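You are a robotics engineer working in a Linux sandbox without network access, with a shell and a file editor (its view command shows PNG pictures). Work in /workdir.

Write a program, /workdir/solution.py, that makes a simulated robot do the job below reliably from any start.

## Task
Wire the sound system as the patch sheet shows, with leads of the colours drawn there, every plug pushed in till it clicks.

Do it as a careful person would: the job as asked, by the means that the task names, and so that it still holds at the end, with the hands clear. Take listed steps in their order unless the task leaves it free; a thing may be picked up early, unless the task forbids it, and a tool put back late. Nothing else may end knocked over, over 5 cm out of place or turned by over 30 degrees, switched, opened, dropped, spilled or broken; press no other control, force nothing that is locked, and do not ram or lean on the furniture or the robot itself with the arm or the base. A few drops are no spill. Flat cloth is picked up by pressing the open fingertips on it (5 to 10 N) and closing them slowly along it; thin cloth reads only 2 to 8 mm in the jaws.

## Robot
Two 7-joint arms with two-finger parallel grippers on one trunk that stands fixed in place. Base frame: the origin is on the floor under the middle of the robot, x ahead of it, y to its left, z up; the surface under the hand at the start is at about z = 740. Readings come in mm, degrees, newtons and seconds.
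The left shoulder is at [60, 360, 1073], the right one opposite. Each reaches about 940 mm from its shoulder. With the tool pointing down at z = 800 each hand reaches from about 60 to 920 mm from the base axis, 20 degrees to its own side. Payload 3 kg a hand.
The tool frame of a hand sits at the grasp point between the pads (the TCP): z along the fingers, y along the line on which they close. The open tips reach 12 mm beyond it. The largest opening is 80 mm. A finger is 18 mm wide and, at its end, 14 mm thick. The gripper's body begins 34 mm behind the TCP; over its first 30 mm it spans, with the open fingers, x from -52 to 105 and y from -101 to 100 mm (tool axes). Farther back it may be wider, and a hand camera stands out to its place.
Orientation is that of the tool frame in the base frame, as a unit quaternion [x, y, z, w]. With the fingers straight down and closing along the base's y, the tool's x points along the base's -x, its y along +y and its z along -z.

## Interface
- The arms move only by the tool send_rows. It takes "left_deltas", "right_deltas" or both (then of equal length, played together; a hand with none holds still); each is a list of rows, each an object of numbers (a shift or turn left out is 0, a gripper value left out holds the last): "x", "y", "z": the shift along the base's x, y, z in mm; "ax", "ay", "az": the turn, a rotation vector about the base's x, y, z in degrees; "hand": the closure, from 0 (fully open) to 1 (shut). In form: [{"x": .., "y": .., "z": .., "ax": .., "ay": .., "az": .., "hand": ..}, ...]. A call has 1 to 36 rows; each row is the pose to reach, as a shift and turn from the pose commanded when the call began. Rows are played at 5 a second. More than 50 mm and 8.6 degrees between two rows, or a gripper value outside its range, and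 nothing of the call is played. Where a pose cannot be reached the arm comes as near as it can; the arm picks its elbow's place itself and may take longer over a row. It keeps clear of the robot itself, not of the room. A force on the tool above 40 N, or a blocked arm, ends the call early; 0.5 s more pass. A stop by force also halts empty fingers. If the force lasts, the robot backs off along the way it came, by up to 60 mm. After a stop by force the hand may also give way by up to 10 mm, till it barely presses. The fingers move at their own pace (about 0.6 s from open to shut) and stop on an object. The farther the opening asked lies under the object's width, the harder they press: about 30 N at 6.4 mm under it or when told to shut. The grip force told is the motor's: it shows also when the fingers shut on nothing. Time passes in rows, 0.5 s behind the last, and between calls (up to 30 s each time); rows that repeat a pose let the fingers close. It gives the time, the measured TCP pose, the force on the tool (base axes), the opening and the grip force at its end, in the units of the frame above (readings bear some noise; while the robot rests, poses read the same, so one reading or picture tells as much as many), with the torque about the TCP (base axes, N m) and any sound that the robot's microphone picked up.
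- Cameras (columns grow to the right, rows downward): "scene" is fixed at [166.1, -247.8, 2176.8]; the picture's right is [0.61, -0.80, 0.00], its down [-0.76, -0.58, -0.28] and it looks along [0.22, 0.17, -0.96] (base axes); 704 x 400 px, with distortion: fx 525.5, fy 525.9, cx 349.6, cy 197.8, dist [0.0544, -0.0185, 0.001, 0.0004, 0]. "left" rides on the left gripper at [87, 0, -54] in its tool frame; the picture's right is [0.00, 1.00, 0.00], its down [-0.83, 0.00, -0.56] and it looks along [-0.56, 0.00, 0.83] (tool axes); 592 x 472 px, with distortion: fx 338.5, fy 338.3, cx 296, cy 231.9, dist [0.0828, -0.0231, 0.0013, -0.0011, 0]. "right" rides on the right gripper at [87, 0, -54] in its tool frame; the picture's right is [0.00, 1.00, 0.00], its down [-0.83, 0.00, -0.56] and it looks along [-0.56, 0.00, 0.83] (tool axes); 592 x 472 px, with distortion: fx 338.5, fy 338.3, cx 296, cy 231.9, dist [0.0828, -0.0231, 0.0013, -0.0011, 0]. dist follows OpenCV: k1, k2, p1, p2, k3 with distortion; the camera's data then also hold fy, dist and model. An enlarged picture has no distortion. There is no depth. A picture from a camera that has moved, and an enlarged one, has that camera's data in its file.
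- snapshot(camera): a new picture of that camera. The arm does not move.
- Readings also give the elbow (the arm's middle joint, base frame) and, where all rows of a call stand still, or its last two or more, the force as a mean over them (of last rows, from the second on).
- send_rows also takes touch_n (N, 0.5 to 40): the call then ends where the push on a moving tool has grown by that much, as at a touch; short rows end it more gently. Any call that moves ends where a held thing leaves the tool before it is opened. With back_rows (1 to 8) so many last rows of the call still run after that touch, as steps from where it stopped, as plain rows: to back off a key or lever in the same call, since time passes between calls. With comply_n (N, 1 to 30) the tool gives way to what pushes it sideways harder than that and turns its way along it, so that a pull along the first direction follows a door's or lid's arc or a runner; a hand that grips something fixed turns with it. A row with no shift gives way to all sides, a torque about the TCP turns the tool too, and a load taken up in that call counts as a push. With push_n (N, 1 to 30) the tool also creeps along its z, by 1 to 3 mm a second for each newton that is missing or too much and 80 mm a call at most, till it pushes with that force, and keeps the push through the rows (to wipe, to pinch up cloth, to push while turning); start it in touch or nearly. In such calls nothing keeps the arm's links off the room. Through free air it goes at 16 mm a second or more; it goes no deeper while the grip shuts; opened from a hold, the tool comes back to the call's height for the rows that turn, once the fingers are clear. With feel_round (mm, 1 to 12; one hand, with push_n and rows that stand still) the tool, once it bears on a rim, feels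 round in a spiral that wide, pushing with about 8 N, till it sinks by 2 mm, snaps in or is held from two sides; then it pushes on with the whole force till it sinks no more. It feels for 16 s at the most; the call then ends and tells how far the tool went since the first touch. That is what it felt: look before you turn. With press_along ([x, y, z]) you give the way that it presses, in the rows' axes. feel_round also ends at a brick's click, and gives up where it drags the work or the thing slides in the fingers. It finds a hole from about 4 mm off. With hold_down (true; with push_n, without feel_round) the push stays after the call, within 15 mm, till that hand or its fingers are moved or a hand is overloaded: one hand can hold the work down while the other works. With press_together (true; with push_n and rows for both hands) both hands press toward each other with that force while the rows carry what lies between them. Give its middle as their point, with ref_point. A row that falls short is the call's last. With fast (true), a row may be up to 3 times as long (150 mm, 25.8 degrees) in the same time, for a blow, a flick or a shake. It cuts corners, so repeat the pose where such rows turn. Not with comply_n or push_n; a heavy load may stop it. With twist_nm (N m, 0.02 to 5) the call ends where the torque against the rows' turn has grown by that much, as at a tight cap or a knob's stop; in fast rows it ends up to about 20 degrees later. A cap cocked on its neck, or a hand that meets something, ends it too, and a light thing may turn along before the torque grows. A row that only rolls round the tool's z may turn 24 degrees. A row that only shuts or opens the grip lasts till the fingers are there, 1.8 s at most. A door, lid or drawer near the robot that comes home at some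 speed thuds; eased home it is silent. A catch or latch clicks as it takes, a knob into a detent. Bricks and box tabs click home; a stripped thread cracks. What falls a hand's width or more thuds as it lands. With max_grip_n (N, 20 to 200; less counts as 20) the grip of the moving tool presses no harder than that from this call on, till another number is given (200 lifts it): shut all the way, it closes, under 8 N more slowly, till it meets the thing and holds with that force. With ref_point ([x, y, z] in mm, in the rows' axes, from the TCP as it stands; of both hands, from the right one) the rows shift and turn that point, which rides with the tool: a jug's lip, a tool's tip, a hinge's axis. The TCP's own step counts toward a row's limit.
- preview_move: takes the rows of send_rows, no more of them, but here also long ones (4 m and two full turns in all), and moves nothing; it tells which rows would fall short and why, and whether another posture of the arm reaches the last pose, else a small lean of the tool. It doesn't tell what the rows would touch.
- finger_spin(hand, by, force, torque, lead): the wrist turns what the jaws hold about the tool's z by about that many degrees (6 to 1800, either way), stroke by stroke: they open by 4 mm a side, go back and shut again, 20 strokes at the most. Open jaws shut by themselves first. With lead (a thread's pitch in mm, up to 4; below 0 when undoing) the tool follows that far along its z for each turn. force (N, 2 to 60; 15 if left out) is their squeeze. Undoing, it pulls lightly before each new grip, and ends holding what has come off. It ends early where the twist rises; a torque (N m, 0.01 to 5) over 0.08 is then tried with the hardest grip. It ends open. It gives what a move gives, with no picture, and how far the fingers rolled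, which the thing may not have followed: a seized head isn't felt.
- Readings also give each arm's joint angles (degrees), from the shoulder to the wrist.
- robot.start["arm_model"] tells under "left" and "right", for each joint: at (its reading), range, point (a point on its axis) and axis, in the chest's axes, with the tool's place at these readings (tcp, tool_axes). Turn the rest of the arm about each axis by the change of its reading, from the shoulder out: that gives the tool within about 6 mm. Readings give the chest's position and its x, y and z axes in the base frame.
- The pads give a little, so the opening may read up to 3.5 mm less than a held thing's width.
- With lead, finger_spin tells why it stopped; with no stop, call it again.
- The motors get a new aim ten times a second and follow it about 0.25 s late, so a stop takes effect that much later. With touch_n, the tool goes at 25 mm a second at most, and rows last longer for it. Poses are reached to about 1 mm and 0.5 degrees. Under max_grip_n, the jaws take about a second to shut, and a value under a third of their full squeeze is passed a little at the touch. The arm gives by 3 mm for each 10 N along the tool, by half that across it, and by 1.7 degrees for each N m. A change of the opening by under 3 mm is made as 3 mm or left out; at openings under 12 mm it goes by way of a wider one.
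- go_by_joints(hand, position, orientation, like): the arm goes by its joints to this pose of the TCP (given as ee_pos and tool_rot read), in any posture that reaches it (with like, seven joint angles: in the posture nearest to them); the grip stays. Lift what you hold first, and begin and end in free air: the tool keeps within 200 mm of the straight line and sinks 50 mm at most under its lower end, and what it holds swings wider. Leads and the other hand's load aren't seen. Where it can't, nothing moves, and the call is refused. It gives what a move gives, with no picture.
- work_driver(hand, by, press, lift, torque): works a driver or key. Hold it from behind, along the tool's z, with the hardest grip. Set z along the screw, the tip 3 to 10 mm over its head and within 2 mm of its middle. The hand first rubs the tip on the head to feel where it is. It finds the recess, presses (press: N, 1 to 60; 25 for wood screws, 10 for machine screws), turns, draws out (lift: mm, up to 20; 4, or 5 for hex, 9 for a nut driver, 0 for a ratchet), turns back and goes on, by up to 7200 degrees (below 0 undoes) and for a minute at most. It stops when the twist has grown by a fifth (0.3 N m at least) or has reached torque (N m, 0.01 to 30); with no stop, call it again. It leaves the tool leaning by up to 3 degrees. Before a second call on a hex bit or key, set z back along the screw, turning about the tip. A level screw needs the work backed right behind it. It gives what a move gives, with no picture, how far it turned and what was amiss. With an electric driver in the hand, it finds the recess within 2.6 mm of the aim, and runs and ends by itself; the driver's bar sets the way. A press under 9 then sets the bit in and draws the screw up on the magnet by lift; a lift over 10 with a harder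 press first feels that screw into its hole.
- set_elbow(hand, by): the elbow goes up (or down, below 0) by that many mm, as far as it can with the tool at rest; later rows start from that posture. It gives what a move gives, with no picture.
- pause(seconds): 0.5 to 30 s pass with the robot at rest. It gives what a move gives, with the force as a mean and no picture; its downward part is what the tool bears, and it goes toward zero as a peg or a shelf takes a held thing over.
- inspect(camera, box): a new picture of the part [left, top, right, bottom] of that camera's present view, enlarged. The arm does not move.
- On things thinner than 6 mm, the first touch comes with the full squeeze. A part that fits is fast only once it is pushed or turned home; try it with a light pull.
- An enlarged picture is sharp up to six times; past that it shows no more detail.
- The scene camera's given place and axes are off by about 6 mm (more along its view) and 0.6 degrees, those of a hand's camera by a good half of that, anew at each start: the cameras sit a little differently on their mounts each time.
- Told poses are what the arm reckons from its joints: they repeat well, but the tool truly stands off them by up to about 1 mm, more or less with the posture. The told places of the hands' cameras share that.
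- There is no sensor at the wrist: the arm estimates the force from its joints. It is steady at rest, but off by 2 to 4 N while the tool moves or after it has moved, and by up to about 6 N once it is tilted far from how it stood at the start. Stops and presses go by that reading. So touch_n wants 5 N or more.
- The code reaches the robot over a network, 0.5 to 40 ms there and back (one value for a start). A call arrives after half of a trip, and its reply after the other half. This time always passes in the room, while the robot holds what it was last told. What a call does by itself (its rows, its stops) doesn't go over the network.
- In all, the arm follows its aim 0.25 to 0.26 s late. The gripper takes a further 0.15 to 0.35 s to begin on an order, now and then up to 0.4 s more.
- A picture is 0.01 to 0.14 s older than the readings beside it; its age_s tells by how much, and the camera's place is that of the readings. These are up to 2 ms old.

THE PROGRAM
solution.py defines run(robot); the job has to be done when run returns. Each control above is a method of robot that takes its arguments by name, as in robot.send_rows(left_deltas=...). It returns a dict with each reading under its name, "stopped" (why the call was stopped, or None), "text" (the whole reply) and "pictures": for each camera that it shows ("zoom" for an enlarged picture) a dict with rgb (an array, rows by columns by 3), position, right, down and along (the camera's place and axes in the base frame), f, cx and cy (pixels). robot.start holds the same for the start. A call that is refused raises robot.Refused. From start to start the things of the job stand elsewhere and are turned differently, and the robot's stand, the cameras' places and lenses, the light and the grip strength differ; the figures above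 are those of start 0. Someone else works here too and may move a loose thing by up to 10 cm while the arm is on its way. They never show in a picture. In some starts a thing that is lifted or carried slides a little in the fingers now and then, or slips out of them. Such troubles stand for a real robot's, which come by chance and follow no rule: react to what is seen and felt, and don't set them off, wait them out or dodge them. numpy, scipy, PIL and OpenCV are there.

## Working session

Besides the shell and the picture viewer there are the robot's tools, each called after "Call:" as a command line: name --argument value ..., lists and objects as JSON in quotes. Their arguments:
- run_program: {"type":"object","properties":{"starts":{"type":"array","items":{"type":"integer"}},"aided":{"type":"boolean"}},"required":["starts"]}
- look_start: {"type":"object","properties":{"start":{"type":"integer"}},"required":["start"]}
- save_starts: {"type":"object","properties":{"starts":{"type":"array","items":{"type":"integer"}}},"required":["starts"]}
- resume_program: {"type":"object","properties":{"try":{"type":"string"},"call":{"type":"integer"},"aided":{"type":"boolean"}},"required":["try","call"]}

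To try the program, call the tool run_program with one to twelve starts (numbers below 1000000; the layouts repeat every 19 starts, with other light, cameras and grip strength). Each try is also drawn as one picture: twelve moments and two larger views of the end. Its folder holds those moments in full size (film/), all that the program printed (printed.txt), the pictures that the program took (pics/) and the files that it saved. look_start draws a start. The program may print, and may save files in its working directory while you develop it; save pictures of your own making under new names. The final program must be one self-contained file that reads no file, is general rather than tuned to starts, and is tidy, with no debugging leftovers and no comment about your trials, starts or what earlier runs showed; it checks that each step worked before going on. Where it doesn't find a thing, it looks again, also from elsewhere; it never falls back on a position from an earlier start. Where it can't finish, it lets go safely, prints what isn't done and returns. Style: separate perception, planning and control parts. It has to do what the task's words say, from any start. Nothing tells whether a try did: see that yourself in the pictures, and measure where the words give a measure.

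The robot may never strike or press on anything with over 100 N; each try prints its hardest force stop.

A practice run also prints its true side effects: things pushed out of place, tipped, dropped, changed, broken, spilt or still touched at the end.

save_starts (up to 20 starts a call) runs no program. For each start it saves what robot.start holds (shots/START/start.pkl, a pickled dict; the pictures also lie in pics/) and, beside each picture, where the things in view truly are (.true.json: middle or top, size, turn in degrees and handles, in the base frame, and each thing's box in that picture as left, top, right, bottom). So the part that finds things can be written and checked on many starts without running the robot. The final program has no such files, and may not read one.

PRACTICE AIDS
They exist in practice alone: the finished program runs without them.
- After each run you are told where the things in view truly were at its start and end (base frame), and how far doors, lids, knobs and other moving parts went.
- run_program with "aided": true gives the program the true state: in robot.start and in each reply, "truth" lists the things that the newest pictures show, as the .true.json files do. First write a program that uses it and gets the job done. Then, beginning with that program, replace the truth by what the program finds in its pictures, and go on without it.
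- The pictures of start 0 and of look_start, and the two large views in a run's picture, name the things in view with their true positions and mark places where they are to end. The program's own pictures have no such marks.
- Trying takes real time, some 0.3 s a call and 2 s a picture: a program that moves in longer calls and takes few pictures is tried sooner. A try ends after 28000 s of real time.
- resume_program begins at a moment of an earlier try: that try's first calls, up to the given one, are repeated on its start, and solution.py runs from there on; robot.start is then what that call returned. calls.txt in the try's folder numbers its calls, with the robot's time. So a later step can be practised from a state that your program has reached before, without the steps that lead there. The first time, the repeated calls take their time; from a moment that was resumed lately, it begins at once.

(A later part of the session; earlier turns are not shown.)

```bash
cd /workdir && ls && diff solution.py final_v8.py && echo same && wc -l solution.py src/*.py
```

```text
__pycache__
build.py
dev.py
e1.py
e2.py
e3.py
e4.py
e5.py
e6.py
e7.py
e8.py
ed.py
ev.sh
fetches.pkl
final_v8.py
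heights.pkl
lib.py
lib_old.py
log.txt
mkexp.py
mkrel.py
mont.py
p1.py
p2.py
pics
rp.py
runs
shots
solution.py
src
src_v1
src_v2
src_v3
src_v4
src_v5
src_v6
src_v7
src_v8
start0
t1.py
t10.py
t11.py
t12.py
t13.py
t14.py
t15.py
t16.py
t17.py
t18.py
t19.py
t2.py
t20.py
t3.py
t4.py
t5.py
t6.py
t7.py
t8.py
t9.py
t_exp.py
t_survey.py
tab.py
v
viz.py
same
  1885 solution.py
   252 src/a_base.py
   194 src/b_row.py
   118 src/c_sheet.py
   394 src/d_leads.py
    63 src/dbg.py
   299 src/e_plan.py
   156 src/y_arm.py
   502 src/z_job.py
  3863 total
```

```bash
cd /workdir && cat src/z_job.py
```

```text
# ----------------------------------------------------------------------------------------------
# Control: the job
# ----------------------------------------------------------------------------------------------

CLEAR_Z = TABLE_Z + UNIT_HEIGHT + 45.0
CARRY_Z = TABLE_Z + SOCKET_HEIGHT + 36.0
PIN_LENGTH = TIP_AT - SHOULDER_AT
SEATED_OPENING = 25.0         # clears a barrel, and fits between its neighbours
SEATED_GAP = 3.5              # a plug that seems to stand out by more isn't home
BARREL_WIDTHS = 11.0, 18.5    # what the fingers read when they hold a barrel


class Job:
    """Wires the units, one plug at a time, and decides each step from a new look."""
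    ROUNDS = 3
    STEPS = 16                # for each colour in a round
    SOCKET_VIEWS = (((170, 0, 10, 260), (-330, 0, 10, 260)),        # left of the middle, yaw, tilt, distance
                    ((170, -35, 20, 200), (-300, 35, 20, 200)),
                    ((170, 30, -5, 220), (-300, -30, -5, 220)),
                    ((-60, -15, 10, 240), (-440, 15, 5, 200)),
                    ((300, -15, 5, 200), (-80, 15, 10, 240)))

    def __init__(self, robot):
        self.arms = Arms(robot)
        self.reach = Reach(robot.start)
        self.rng = np.random.default_rng(0)
        self.row = self.sheet = self.units = None
        self.tops = []            # how each unit's top looks
        self.plugged = {}         # (unit, socket): colour
        self.unclicked = set()    # the sockets whose plugs are in but haven't clicked
        self.last_seen = {}       # colour: loose plugs
        self.bias = {hand: np.zeros(3) for hand in HANDS}       # where its plugs went home, from where they were aimed
        self.working = None       # the hand that is out over the table

    # Looking

    def rest_pose(self, hand):
        side = 1.0 if hand == "left" else -1.0
        return Pose(self.reach.shoulders[hand] + [400.0, 150.0 * side, 0.0], tool_rotation(0.0, 0.0))

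    def go_to(self, hand, pose, opening=FULL_OPENING):
        """Moves an empty hand through free air. An arm that jams on the way sets out anew from its place of rest."""
        unhindered = self.arms.move(hand, pose, opening=opening, rest=1)
        if unhindered and np.linalg.norm(self.arms.pose(hand).position - pose.position) > 70:
            self.arms.unwind(hand, self.rest_pose(hand))
            self.arms.move(hand, pose, opening=opening, rest=1)

    def take_turn(self, hand):
        """Sends the other hand out of the way."""
        for other in HANDS:
            if other != hand and self.working in (other, None):
                self.arms.rise(other, CLEAR_Z + 60)
                self.go_to(other, self.rest_pose(other))
        self.working = hand

    def look_from(self, pose, hand=None):
        if hand is None:
            easy = self.working and self.reach.strain(self.working, pose) < 0.9
            hand = self.working if easy else self.reach.best_hand(pose)
        self.take_turn(hand)
        self.go_to(hand, pose)
        if self.arms.opening(hand) < FULL_OPENING - 3:
            self.arms.move(hand, opening=FULL_OPENING)
        if pose.position[2] > TABLE_Z + 280 and self.arms.drifted(hand):
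            self.arms.unwind(hand, self.arms.aim[hand])
        return self.arms.look(hand)

    def look_with_both(self, poses):
        self.working = None
        self.arms.follow({hand: [pose] for hand, pose in zip(HANDS, poses)}, opening=FULL_OPENING, rest=1)
        return [self.arms.look(hand) for hand in HANDS]

    def socket_place(self, label):
        return self.units[label[0]].socket(label[1])

    def find_row(self):
        for ahead, left in ((560, 80), (620, 180), (520, -20)):
            self.row = find_row(self.look_with_both(
                [viewing_pose(np.array([ahead, left + side, TABLE_Z]), 0, -22, 430) for side in (210, -210)]))
            if self.row:
                return True
        return False

    def read_sheet(self):
        for left, tilt, distance in ((-110, 25, 470), (-20, 20, 500), (-190, 28, 450), (-110, 15, 520)):
            view = self.look_from(viewing_pose(self.row.point(left, -200, 150), self.row.yaw, tilt, distance))
            box = sheet_box(view)
            readings = [read_sheet(view), box and read_sheet(self.arms.look(self.working, box))]
            print('sheet', box, readings)  #D
            self.sheet = readings[1] or readings[0]
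            if self.sheet:
                return True
        return False

    def find_sockets(self):
        """Finds every socket and, from the same pictures, how the cameras sit on the hands."""
        sightings = []
        for shift in (0, 50, -50):
            for places in self.SOCKET_VIEWS:
                views = self.look_with_both([
                    viewing_pose(self.row.point(left + shift, 0, SOCKET_HEIGHT), self.row.yaw + yaw, tilt, distance)
                    for left, yaw, tilt, distance in places])
                sightings += [(hand, view, *ring) for hand, view in zip(HANDS, views)
                              for ring in find_rings(view, self.row, TABLE_Z + SOCKET_HEIGHT)]
            labels = sightings and group_sockets(np.array([s[3] for s in sightings]), self.row, self.sheet.counts)
            if labels:
                mounts, units, misfit = adjust([sightings[k] + (label,) for k, label in labels.items()],
                                               self.sheet.counts, self.row)
                print('adjust', len(sightings), len(labels), misfit, mounts, *units, sep='\n  ')  #D
                if misfit < 1.0:
                    self.arms.mount, self.units = mounts, units
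                    widest = max(units, key=lambda box: box.count)
                    self.row = widest.front()
                    return True
        return False

    def look_down_on(self, box, distance=290):
        return self.look_from(viewing_pose(box.middle - 30 * heading(box.yaw), box.yaw, -24, distance))

    def learn_table(self):
        """Notes how far the table reaches, and what the units look like from above."""
        view = self.look_from(viewing_pose(self.row.point(0, 170), self.row.yaw, -25, 420))
        self.row.depth = table_depth(view, self.row)
        self.tops = [unit_top(self.look_down_on(box), box) for box in self.units]
        print('DEPTH', self.row.depth)  #D

    def track_unit(self, number):
        """Follows a unit, which is loose, to where it stands now. Gives a near view of it from above."""
        for distance in (290, 290, 400, 290):
            box = self.units[number]
            view = self.look_down_on(box, distance)
            found = find_top(view, box, self.tops[number])
            self.units[number] = found or box
            if not found or np.linalg.norm(found.middle - box.middle) > 2.5: print('TRACK', number, found and (found.middle - box.middle, found.yaw - box.yaw))  #D
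            if found and distance < 300 and np.linalg.norm(found.middle - box.middle) < 30:
                break
        return view

    def locate(self, label, hand=None):
        """Measures a socket anew. Returns whether it was seen, and so is empty."""
        number, index = label
        for attempt, yaw in enumerate((0, 0, 25, -25)):
            if attempt == 1:
                self.track_unit(number)
            box = self.units[number]
            view = self.look_from(viewing_pose(box.socket(index), box.yaw + yaw, 8, 215), hand)
            places = [place for _, place in find_rings(view, box.front(), box.middle[2], range(-20, 21, 10))]
            free = [k for k in range(box.count) if (number, k) not in self.plugged or k == index]
            moved, seen = refit_unit(box, places, free)
            print('locate', label, sorted(seen), (moved.socket(index) - box.socket(index)).round(1), round(moved.yaw, 1))  #D
            if index in seen and (attempt or np.linalg.norm(moved.middle - box.middle) < 6):
                self.units[number] = moved
                return True
        return False

    def map_of(self, view, middle, size):
        return map_table(view, self.sheet.hues, self.row, self.units, middle, size, 1.0)

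    def scan(self, colour, count, begun):
        """Finds the count unfinished leads of a colour; begun are the sockets that hold one end of such a lead.

        Gives the leads, and for those sockets their leads with the loose plug first.
        """
        before = self.last_seen.get(colour, [])
        sockets = begun if before else [end for link in self.open_links(colour) for end in link.ends]
        marks = self.row.left([plug.position for plug in before] + [self.socket_place(label) for label in sockets])
        middle, best = (min(marks) + max(marks)) / 2, (-np.inf, [], {})
        for shift, back in ((0, 150), (-110, 200), (110, 200), (-260, 170), (260, 170)):
            view = self.look_from(viewing_pose(self.row.point(middle + shift, back), self.row.yaw, -25, 420))
            table = self.map_of(view, self.row.point(middle + shift, 220, LYING_HEIGHT), (480, 800))
            seated = {label: table.as_seen(seated_plug(self.units[label[0]], label[1], colour))
                      for label, tint in self.plugged.items() if tint == colour}
            loose = [plug for plug in table.find_plugs(colour) if not any(map(plug.overlaps, seated.values()))]
            anchors = {label: seated[label] for label in begun}
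            certainty, leads = sort_out(table, list(anchors.values()), loose[:2 * count + 1], count, before)
            DBG.scan(self, view, colour, begun, list(anchors.values()) + loose, leads, certainty)  #D
            if certainty > best[0]:
                best = certainty, leads, anchors
            if certainty > 5.0:
                break
        _, leads, anchors = best
        self.last_seen[colour] = [plug for lead in leads for plug in lead.plugs if plug not in anchors.values()]
        return leads, {label: lead.reversed() if lead.plugs[0] is anchor else lead
                       for label, anchor in anchors.items() for lead in leads if anchor in lead.plugs}

    def survey(self, lead, hand):
        """Three nearer looks at the lead's first plug and what is round it."""
        plug = lead.plugs[0]
        inward = max(self.row.before(plug.point(-35)) + 60 - self.row.depth, 0.0) * heading(self.row.yaw)
        target = plug.point(-35) + inward
        sides = [[viewing_pose(target, self.row.yaw + side * yaw, tilt, 320)
                  for yaw, tilt in ((45, 0), (60, 0), (75, 0), (60, -10), (75, -12))] for side in (1, -1)]
        poses = [self.reach.first_within(hand, side) for side in sides]
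        views = [self.look_from(pose, hand) for pose in poses + [viewing_pose(target, self.row.yaw, -29, 320)]]
        DBG.close(self, views, lead)  #D
        relief = Relief([self.map_of(view, plug.point(-55) + inward, (400, 400)) for view in views])
        return Surroundings(relief, lead, self.row, self.units, self.plugged)

    def measure_seats(self, labels):
        """How far the plugs in these sockets are from where they should be; None for those that don't show."""
        shifts = {}
        for number in sorted({number for number, _ in labels}):
            view = self.track_unit(number)
            DBG.save('seat', dict(DBG.state(self, view), number=number))  #D
            shifts.update({label: seat_shift(view, self.sheet.hues, self.units[number], label[1], self.plugged[label])
                           for label in labels if label[0] == number})
        shifts and print('SEATS', {k: v if v is None else v[:2].round(1).tolist() for k, v in shifts.items()})  #D
        return shifts

    # Handling

    def take(self, hand, grasp, widths):
        """Goes down, closes the fingers and tells whether they hold something of such a width."""
        self.take_turn(hand)
        pose = grasp.pose()
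        above = pose.shifted(grasp.gate + (CLEAR_Z - pose.position[2]) * UP)
        self.go_to(hand, above, 0.0 if grasp.hover else grasp.opening)
        width = 0.0
        if self.slide_in(hand, grasp) and self.arms.come_down(hand, pose, grasp.opening):
            width = self.arms.grip(hand)
        if widths[0] < width < widths[1]:
            return True
        print('MISSED', self.arms.opening(hand), (self.arms.pose(hand).position - pose.position).round(1))  #D
        self.let_go(hand, max(grasp.opening, width + 9))
        return False

    def let_go(self, hand, opening):
        place = self.arms.pose(hand).position
        leaning = self.row.before(place) < 200 and self.reach.from_shoulders(place) > 380
        self.arms.withdraw(hand, opening, heading(self.row.yaw), 0.2 * leaning, self.sheet.hues)

    def slide_in(self, hand, grasp):
        """Comes in by the grasp's gate, if it has one, and opens the fingers. Returns whether the way was free."""
        if not grasp.hover:
            return True
        over = grasp.pose().shifted((TABLE_Z + grasp.hover + FINGERTIP - grasp.position[2]) * UP)
        return (self.arms.come_down(hand, over.shifted(grasp.gate))
                and self.arms.move(hand, over, stride=5.0, touch_n=12.0)
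                and self.arms.move(hand, opening=grasp.opening))

    def fetch(self, near, anchor):
        """Draws a plug that can't be taken where it lies into the open. Returns whether there was a way."""
        plan = near.fetch_plan(self.reach, anchor, self.rng)
        print('FETCH', plan and (plan[0], 'to', plan[1].position.round(), 'lift', round(plan[2]), 'cost', round(near.cost), 'turn', near.turn, near.pred.round()))  #D
        if plan is None:
            return False
        grasp, goal, lift = plan
        hand = self.reach.best_hand(grasp.pose(), goal)
        if self.take(hand, grasp, (1.5, 7.5)):
            z = TABLE_Z + lift + FINGERTIP
            way = [Pose(np.r_[pose.position[:2], z], pose.rotation) for pose in (grasp.pose(), goal)]
            if self.arms.move(hand, *way, stride=5.0, touch_n=12.0):
                self.arms.come_down(hand, goal)
            self.let_go(hand, LOOSE_OPENING)
        return True

    def holds_barrel(self, hand):
        return BARREL_WIDTHS[0] < self.arms.opening(hand) < BARREL_WIDTHS[1]

    def home_pose(self, hand, label, grasp):
        """Where the hand is once the plug that it holds is home."""
        box = self.units[label[0]]
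        height = grasp.position[2] - TABLE_Z - BARREL_RADIUS
        position = box.socket(label[1]) - (SHOULDER_AT - grasp.along) * heading(box.yaw) + height * UP
        return Pose(position + self.bias[hand], tool_rotation(box.yaw, grasp.tilt))

    def carry(self, hand, grasp, home, way):
        """Lifts the plug over the others and brings it before its socket. Returns whether it got there."""
        free = grasp.pose().shifted(grasp.gate + 4 * UP)
        if grasp.gate.any():
            self.arms.move(hand, grasp.pose().shifted(4 * UP), free, stride=5.0, touch_n=12.0)
        back = max(TIP_AT + 26 - self.row.before(free.position), 0.0)
        lifted = free.shifted((CARRY_Z - free.position[2]) * UP - back * way)
        above = home.shifted((CARRY_Z - home.position[2]) * UP - (PIN_LENGTH + 22) * way)
        legs = (free.shifted(2 * UP - min(back, 6) * way), lifted, above), (home.shifted(-(PIN_LENGTH + 5) * way),)
        return self.holds_barrel(hand) and all(
            self.arms.move(hand, *leg, stride=15.0, rest=1, touch_n=12.0) and self.holds_barrel(hand) for leg in legs)

    def find_hole(self, hand, home, way):
        """Feels for the hole and pushes. Tells whether the plug may be in, and whether it clicked."""
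        def gap():
            return (home.position - self.arms.pose(hand).position) @ way

        for radius in (4.0, 9.0):
            if self.arms.press(hand, way, 25.0, feel_round=radius):
                miss = self.arms.pose(hand).position - home.position
                self.bias[hand] = np.clip(self.bias[hand] + 0.5 * np.clip(miss - (miss @ way) * way, -2, 2), -2.5, 2.5)
                return True, True
            clicked = gap() < PIN_LENGTH - 7 and self.work_home(hand, way)
            if clicked or gap() < 5 or not self.holds_barrel(hand):
                return True, clicked
            self.draw_back(hand, way, PIN_LENGTH + 5 - gap())
            self.arms.move(hand, home.shifted(-(PIN_LENGTH + 5) * way))
        return False, False

    def draw_back(self, hand, way, length):
        here = Pose(self.arms.pose(hand).position, self.arms.aim[hand].rotation)
        self.arms.move(hand, here.shifted(-length * way), stride=4.0)

    def work_home(self, hand, way):
        """Pushes a plug whose pin is in, with a growing sway that frees it where it jams, till it clicks."""
        return any(self.holds_barrel(hand) and self.arms.press(hand, way, 24.0, sway) for sway in (1.5, 2.5, 3.5))

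    def lay_down(self, hand, grasp, way):
        """Lays the plug down at the grasp's gate, or as far behind it as leaves room before the units."""
        self.draw_back(hand, way, 15.0)
        self.arms.rise(hand, CARRY_Z)
        place = Pose(np.r_[(grasp.position + grasp.gate)[:2], BARREL_GRIP_Z + 1], grasp.pose().rotation)
        place = place.shifted(-max(125 - self.row.before(place.position), 0.0) * way)
        self.arms.move(hand, place.shifted((CARRY_Z - place.position[2]) * UP), stride=30.0)
        self.arms.come_down(hand, place)
        self.let_go(hand, grasp.opening)

    def plug_in(self, hand, grasp, label, colour):
        if not self.locate(label, hand) or not self.take(hand, grasp, BARREL_WIDTHS):
            return
        grasp.position = np.r_[grasp.position[:2], self.arms.pose(hand).position[2]]
        home, way = self.home_pose(hand, label, grasp), heading(self.units[label[0]].yaw)
        inside = clicked = False
        if self.carry(hand, grasp, home, way):
            DBG.held(self, hand, grasp, label)  #D
            inside, clicked = self.find_hole(hand, home, way)
        print('PUSH', label, inside, clicked, (self.arms.pose(hand).position - home.position).round(1), self.bias[hand])  #D
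        if inside:
            self.plugged[label] = colour
            moved = np.linalg.norm(self.arms.pose(hand).position - home.position) > 6.0
            self.let_go(hand, SEATED_OPENING)
            if not clicked:
                self.unclicked.add(label)
                self.check_seats([label])
            elif moved:
                self.track_unit(label[0])
        elif self.holds_barrel(hand):
            self.lay_down(hand, grasp, way)
        else:
            self.let_go(hand, SEATED_OPENING)

    def free_socket(self, label):
        del self.plugged[label]
        self.unclicked.discard(label)

    def gap(self, label, shift):
        """How far a plug with this shift stands out of its socket."""
        return -shift @ heading(self.units[label[0]].yaw)

    def reseat(self, label, shift, give_up):
        """Grips a plug that is in a socket and pushes it home, or else draws it out. Returns whether it was there."""
        way = heading(self.units[label[0]].yaw)
        gap = self.gap(label, shift)
        grasp = Grasp(BARREL_GRIP_Z * UP, self.units[label[0]].yaw, 12.0, SEATED_OPENING, -5.0)
        hand = self.reach.best_hand(self.home_pose(HANDS[0], label, grasp))
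        grasp.position = self.home_pose(hand, label, grasp).position + shift - 0.1 * max(gap, 0.0) * UP
        if not self.take(hand, grasp, BARREL_WIDTHS):
            return False
        clicked = not give_up and (self.arms.press(hand, way, 24.0) or self.work_home(hand, way))
        gap -= (self.arms.pose(hand).position - grasp.position) @ way
        print('RESEAT', label, gap, give_up, clicked, (self.arms.pose(hand).position - grasp.position).round(1))  #D
        if clicked:
            self.unclicked.discard(label)
        elif give_up or gap > 6 or label in self.unclicked:
            self.draw_back(hand, way, PIN_LENGTH + 8 - max(gap, 0.0))
            if gap < SEATED_GAP and label not in self.unclicked and not self.arms.heard("pop"):
                self.arms.press(hand, way, 24.0)        # the unit came along, and goes back
            elif self.holds_barrel(hand):
                self.free_socket(label)
                self.lay_down(hand, grasp, way)
                return True
            else:
                self.unclicked.add(label)
        self.let_go(hand, SEATED_OPENING)
        return True

    def check_seats(self, labels):
        """Sees to the plugs that aren't home and frees the sockets that have lost theirs. Gives those still amiss."""
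        def amiss(label, shift):
            return shift is None or label in self.unclicked or self.gap(label, shift) > SEATED_GAP

        unsure = []
        for label in [label for label, shift in self.measure_seats(labels).items() if amiss(label, shift)]:
            for attempt in range(4):
                shift = self.measure_seats([label])[label]
                if not amiss(label, shift):
                    break
                there = shift is not None and (attempt == 3 or self.reseat(label, shift, self.gap(label, shift) > 15))
                if not there and self.locate(label):
                    self.free_socket(label)
                if label not in self.plugged:
                    break
            else:
                unsure.append(label)
        return unsure

    # The order of the work

    def open_links(self, colour):
        return [link for link in self.sheet.links
                if link.colour == colour and not all(end in self.plugged for end in link.ends)]

    def choices(self, colour, stuck):
        """Looks at the leads of a colour. Gives the plugs that may come next, each as its lead, socket and anchor."""
        links = self.open_links(colour)
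        missing = {end: other for link in links for end, other in (link.ends, link.ends[::-1]) if end in self.plugged}
        leads, begun = self.scan(colour, len(links), list(missing))
        if missing:
            return [(lead, missing[end], self.socket_place(end) - 70 * heading(self.row.yaw))
                    for end, lead in begun.items()]
        links = [link for link in self.sheet.links if link.colour == colour]
        places = {end: self.socket_place(end) for link in links for end in link.ends}
        places.update({label: self.socket_place(label) for label in self.plugged})
        options = first_plugs(leads, links, places, self.plugged, self.row)
        return [(lead, label, None) for cost, lead, label in options if stuck > 2 or cost < options[0][0] + 1.5]

    def step(self, colour, choices, stuck):
        """Takes a plug a step nearer to its socket. The longer the work has been stuck, the less choosy this is."""
        blocked = []
        for lead, label, anchor in choices:
            plug, partner = lead.plugs
            if stuck <= 2 and any(partner is other for other, _, _ in blocked):
                continue
            guess = Grasp(np.r_[plug.position[:2], BARREL_GRIP_Z], plug.yaw, 12.0, 0.0)
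            hand = self.reach.best_hand(guess.pose(), self.home_pose(HANDS[0], label, guess))
            print('STEP', colour, label, hand, plug.position.round(), round(plug.yaw), round(self.reach.strain(hand, guess.pose(), self.home_pose(hand, label, guess)), 2), 'stuck', stuck)  #D
            near = self.survey(lead, hand)
            grasp, area = near.barrel_grasp(
                lambda grasp: self.reach.strain(hand, grasp.pose(), self.home_pose(hand, label, grasp)) < 1.05)
            print('GRASP', area, near.lies_flat, (near.plug.position - plug.position).round(1), round(near.plug.yaw - plug.yaw), round(near.plug.score, 2), grasp and round(wrap(grasp.yaw - near.plug.yaw)), grasp)  #D
            if area <= 8.0 + 30.0 * max(stuck - 1, 0):
                return self.plug_in(hand, grasp, label, colour)
            blocked.append((plug, near, anchor))
        any(self.fetch(near, anchor) for _, near, anchor in blocked)

    def wire(self, colour):
        """Wires the leads of a colour. A lead whose second plug shows but can't be had is drawn out and begun anew."""
        stuck = 0
        for _ in range(self.STEPS):
            links, count = self.open_links(colour), len(self.plugged)
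            if not links:
                break
            choices = self.choices(colour, stuck)
            begun = [end for link in links for end in link.ends if end in self.plugged]
            if stuck > 2 and not choices:
                break
            if stuck >= 6 and begun and all(lead.plugs[0].score > 0 for lead, _, _ in choices):
                self.track_unit(begun[0][0])
                self.reseat(begun[0], np.zeros(3), True)
                stuck = 0
                continue
            self.step(colour, choices, stuck)
            stuck = 0 if len(self.plugged) > count else stuck + 1
            if stuck % 3 == 2:
                self.check_seats([label for label, tint in self.plugged.items() if tint == colour])

    def span(self, colour):
        return max(np.linalg.norm(np.subtract(*map(self.socket_place, link.ends)))
                   for link in self.sheet.links if link.colour == colour)

    def faults(self, unsure):
        """What isn't done, in words; unsure are the sockets whose plugs didn't show to be home."""
        if self.sheet is None:
            return ["nothing is wired"]
        faults = {end: "has no plug" for link in self.sheet.links for end in link.ends if end not in self.plugged}
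        faults.update({label: "may not have its plug home" for label in [*unsure, *self.unclicked]})
        return [f"socket {index + 1} of unit {number + 1} {fault}" for (number, index), fault in sorted(faults.items())]

    def run(self):
        """Gives a list of what isn't done."""
        if not self.find_row():
            return ["the units were not found, so nothing is wired"]
        if not self.read_sheet():
            return ["the patch sheet could not be read, so nothing is wired"]
        if not self.find_sockets():
            return ["the sockets were not found, so nothing is wired"]
        self.learn_table()
        for _ in range(self.ROUNDS):
            for colour in sorted(range(len(self.sheet.hues)), key=self.span):
                self.wire(colour)
            unsure = self.check_seats(list(self.plugged))
            if not self.faults([]):
                break
        DBG.end(self)  #D
        return self.faults(unsure)

    def stand_clear(self):
        for hand in HANDS:
            if self.arms.pose(hand).position[2] < CLEAR_Z + 20:
                self.let_go(hand, max(self.arms.opening(hand), SEATED_OPENING))
            self.go_to(hand, self.rest_pose(hand))


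def run(robot):
    job = Job(robot)
    try:
        try:
            undone = job.run()
        except (robot.Refused, ArithmeticError, LookupError, ValueError, cv2.error) as error:
            undone = [f"the work broke off ({error!r})"] + job.faults([])
            import traceback; print('TRACEBACK', traceback.format_exc())  #D
        job.stand_clear()
    except Snagged as snag:
        undone = [f"{snag}, which stays where it is"] + job.faults([])
    print("Not done: " + "; ".join(undone) if undone else "All leads are wired.")
    DBG.finish()  #D
```

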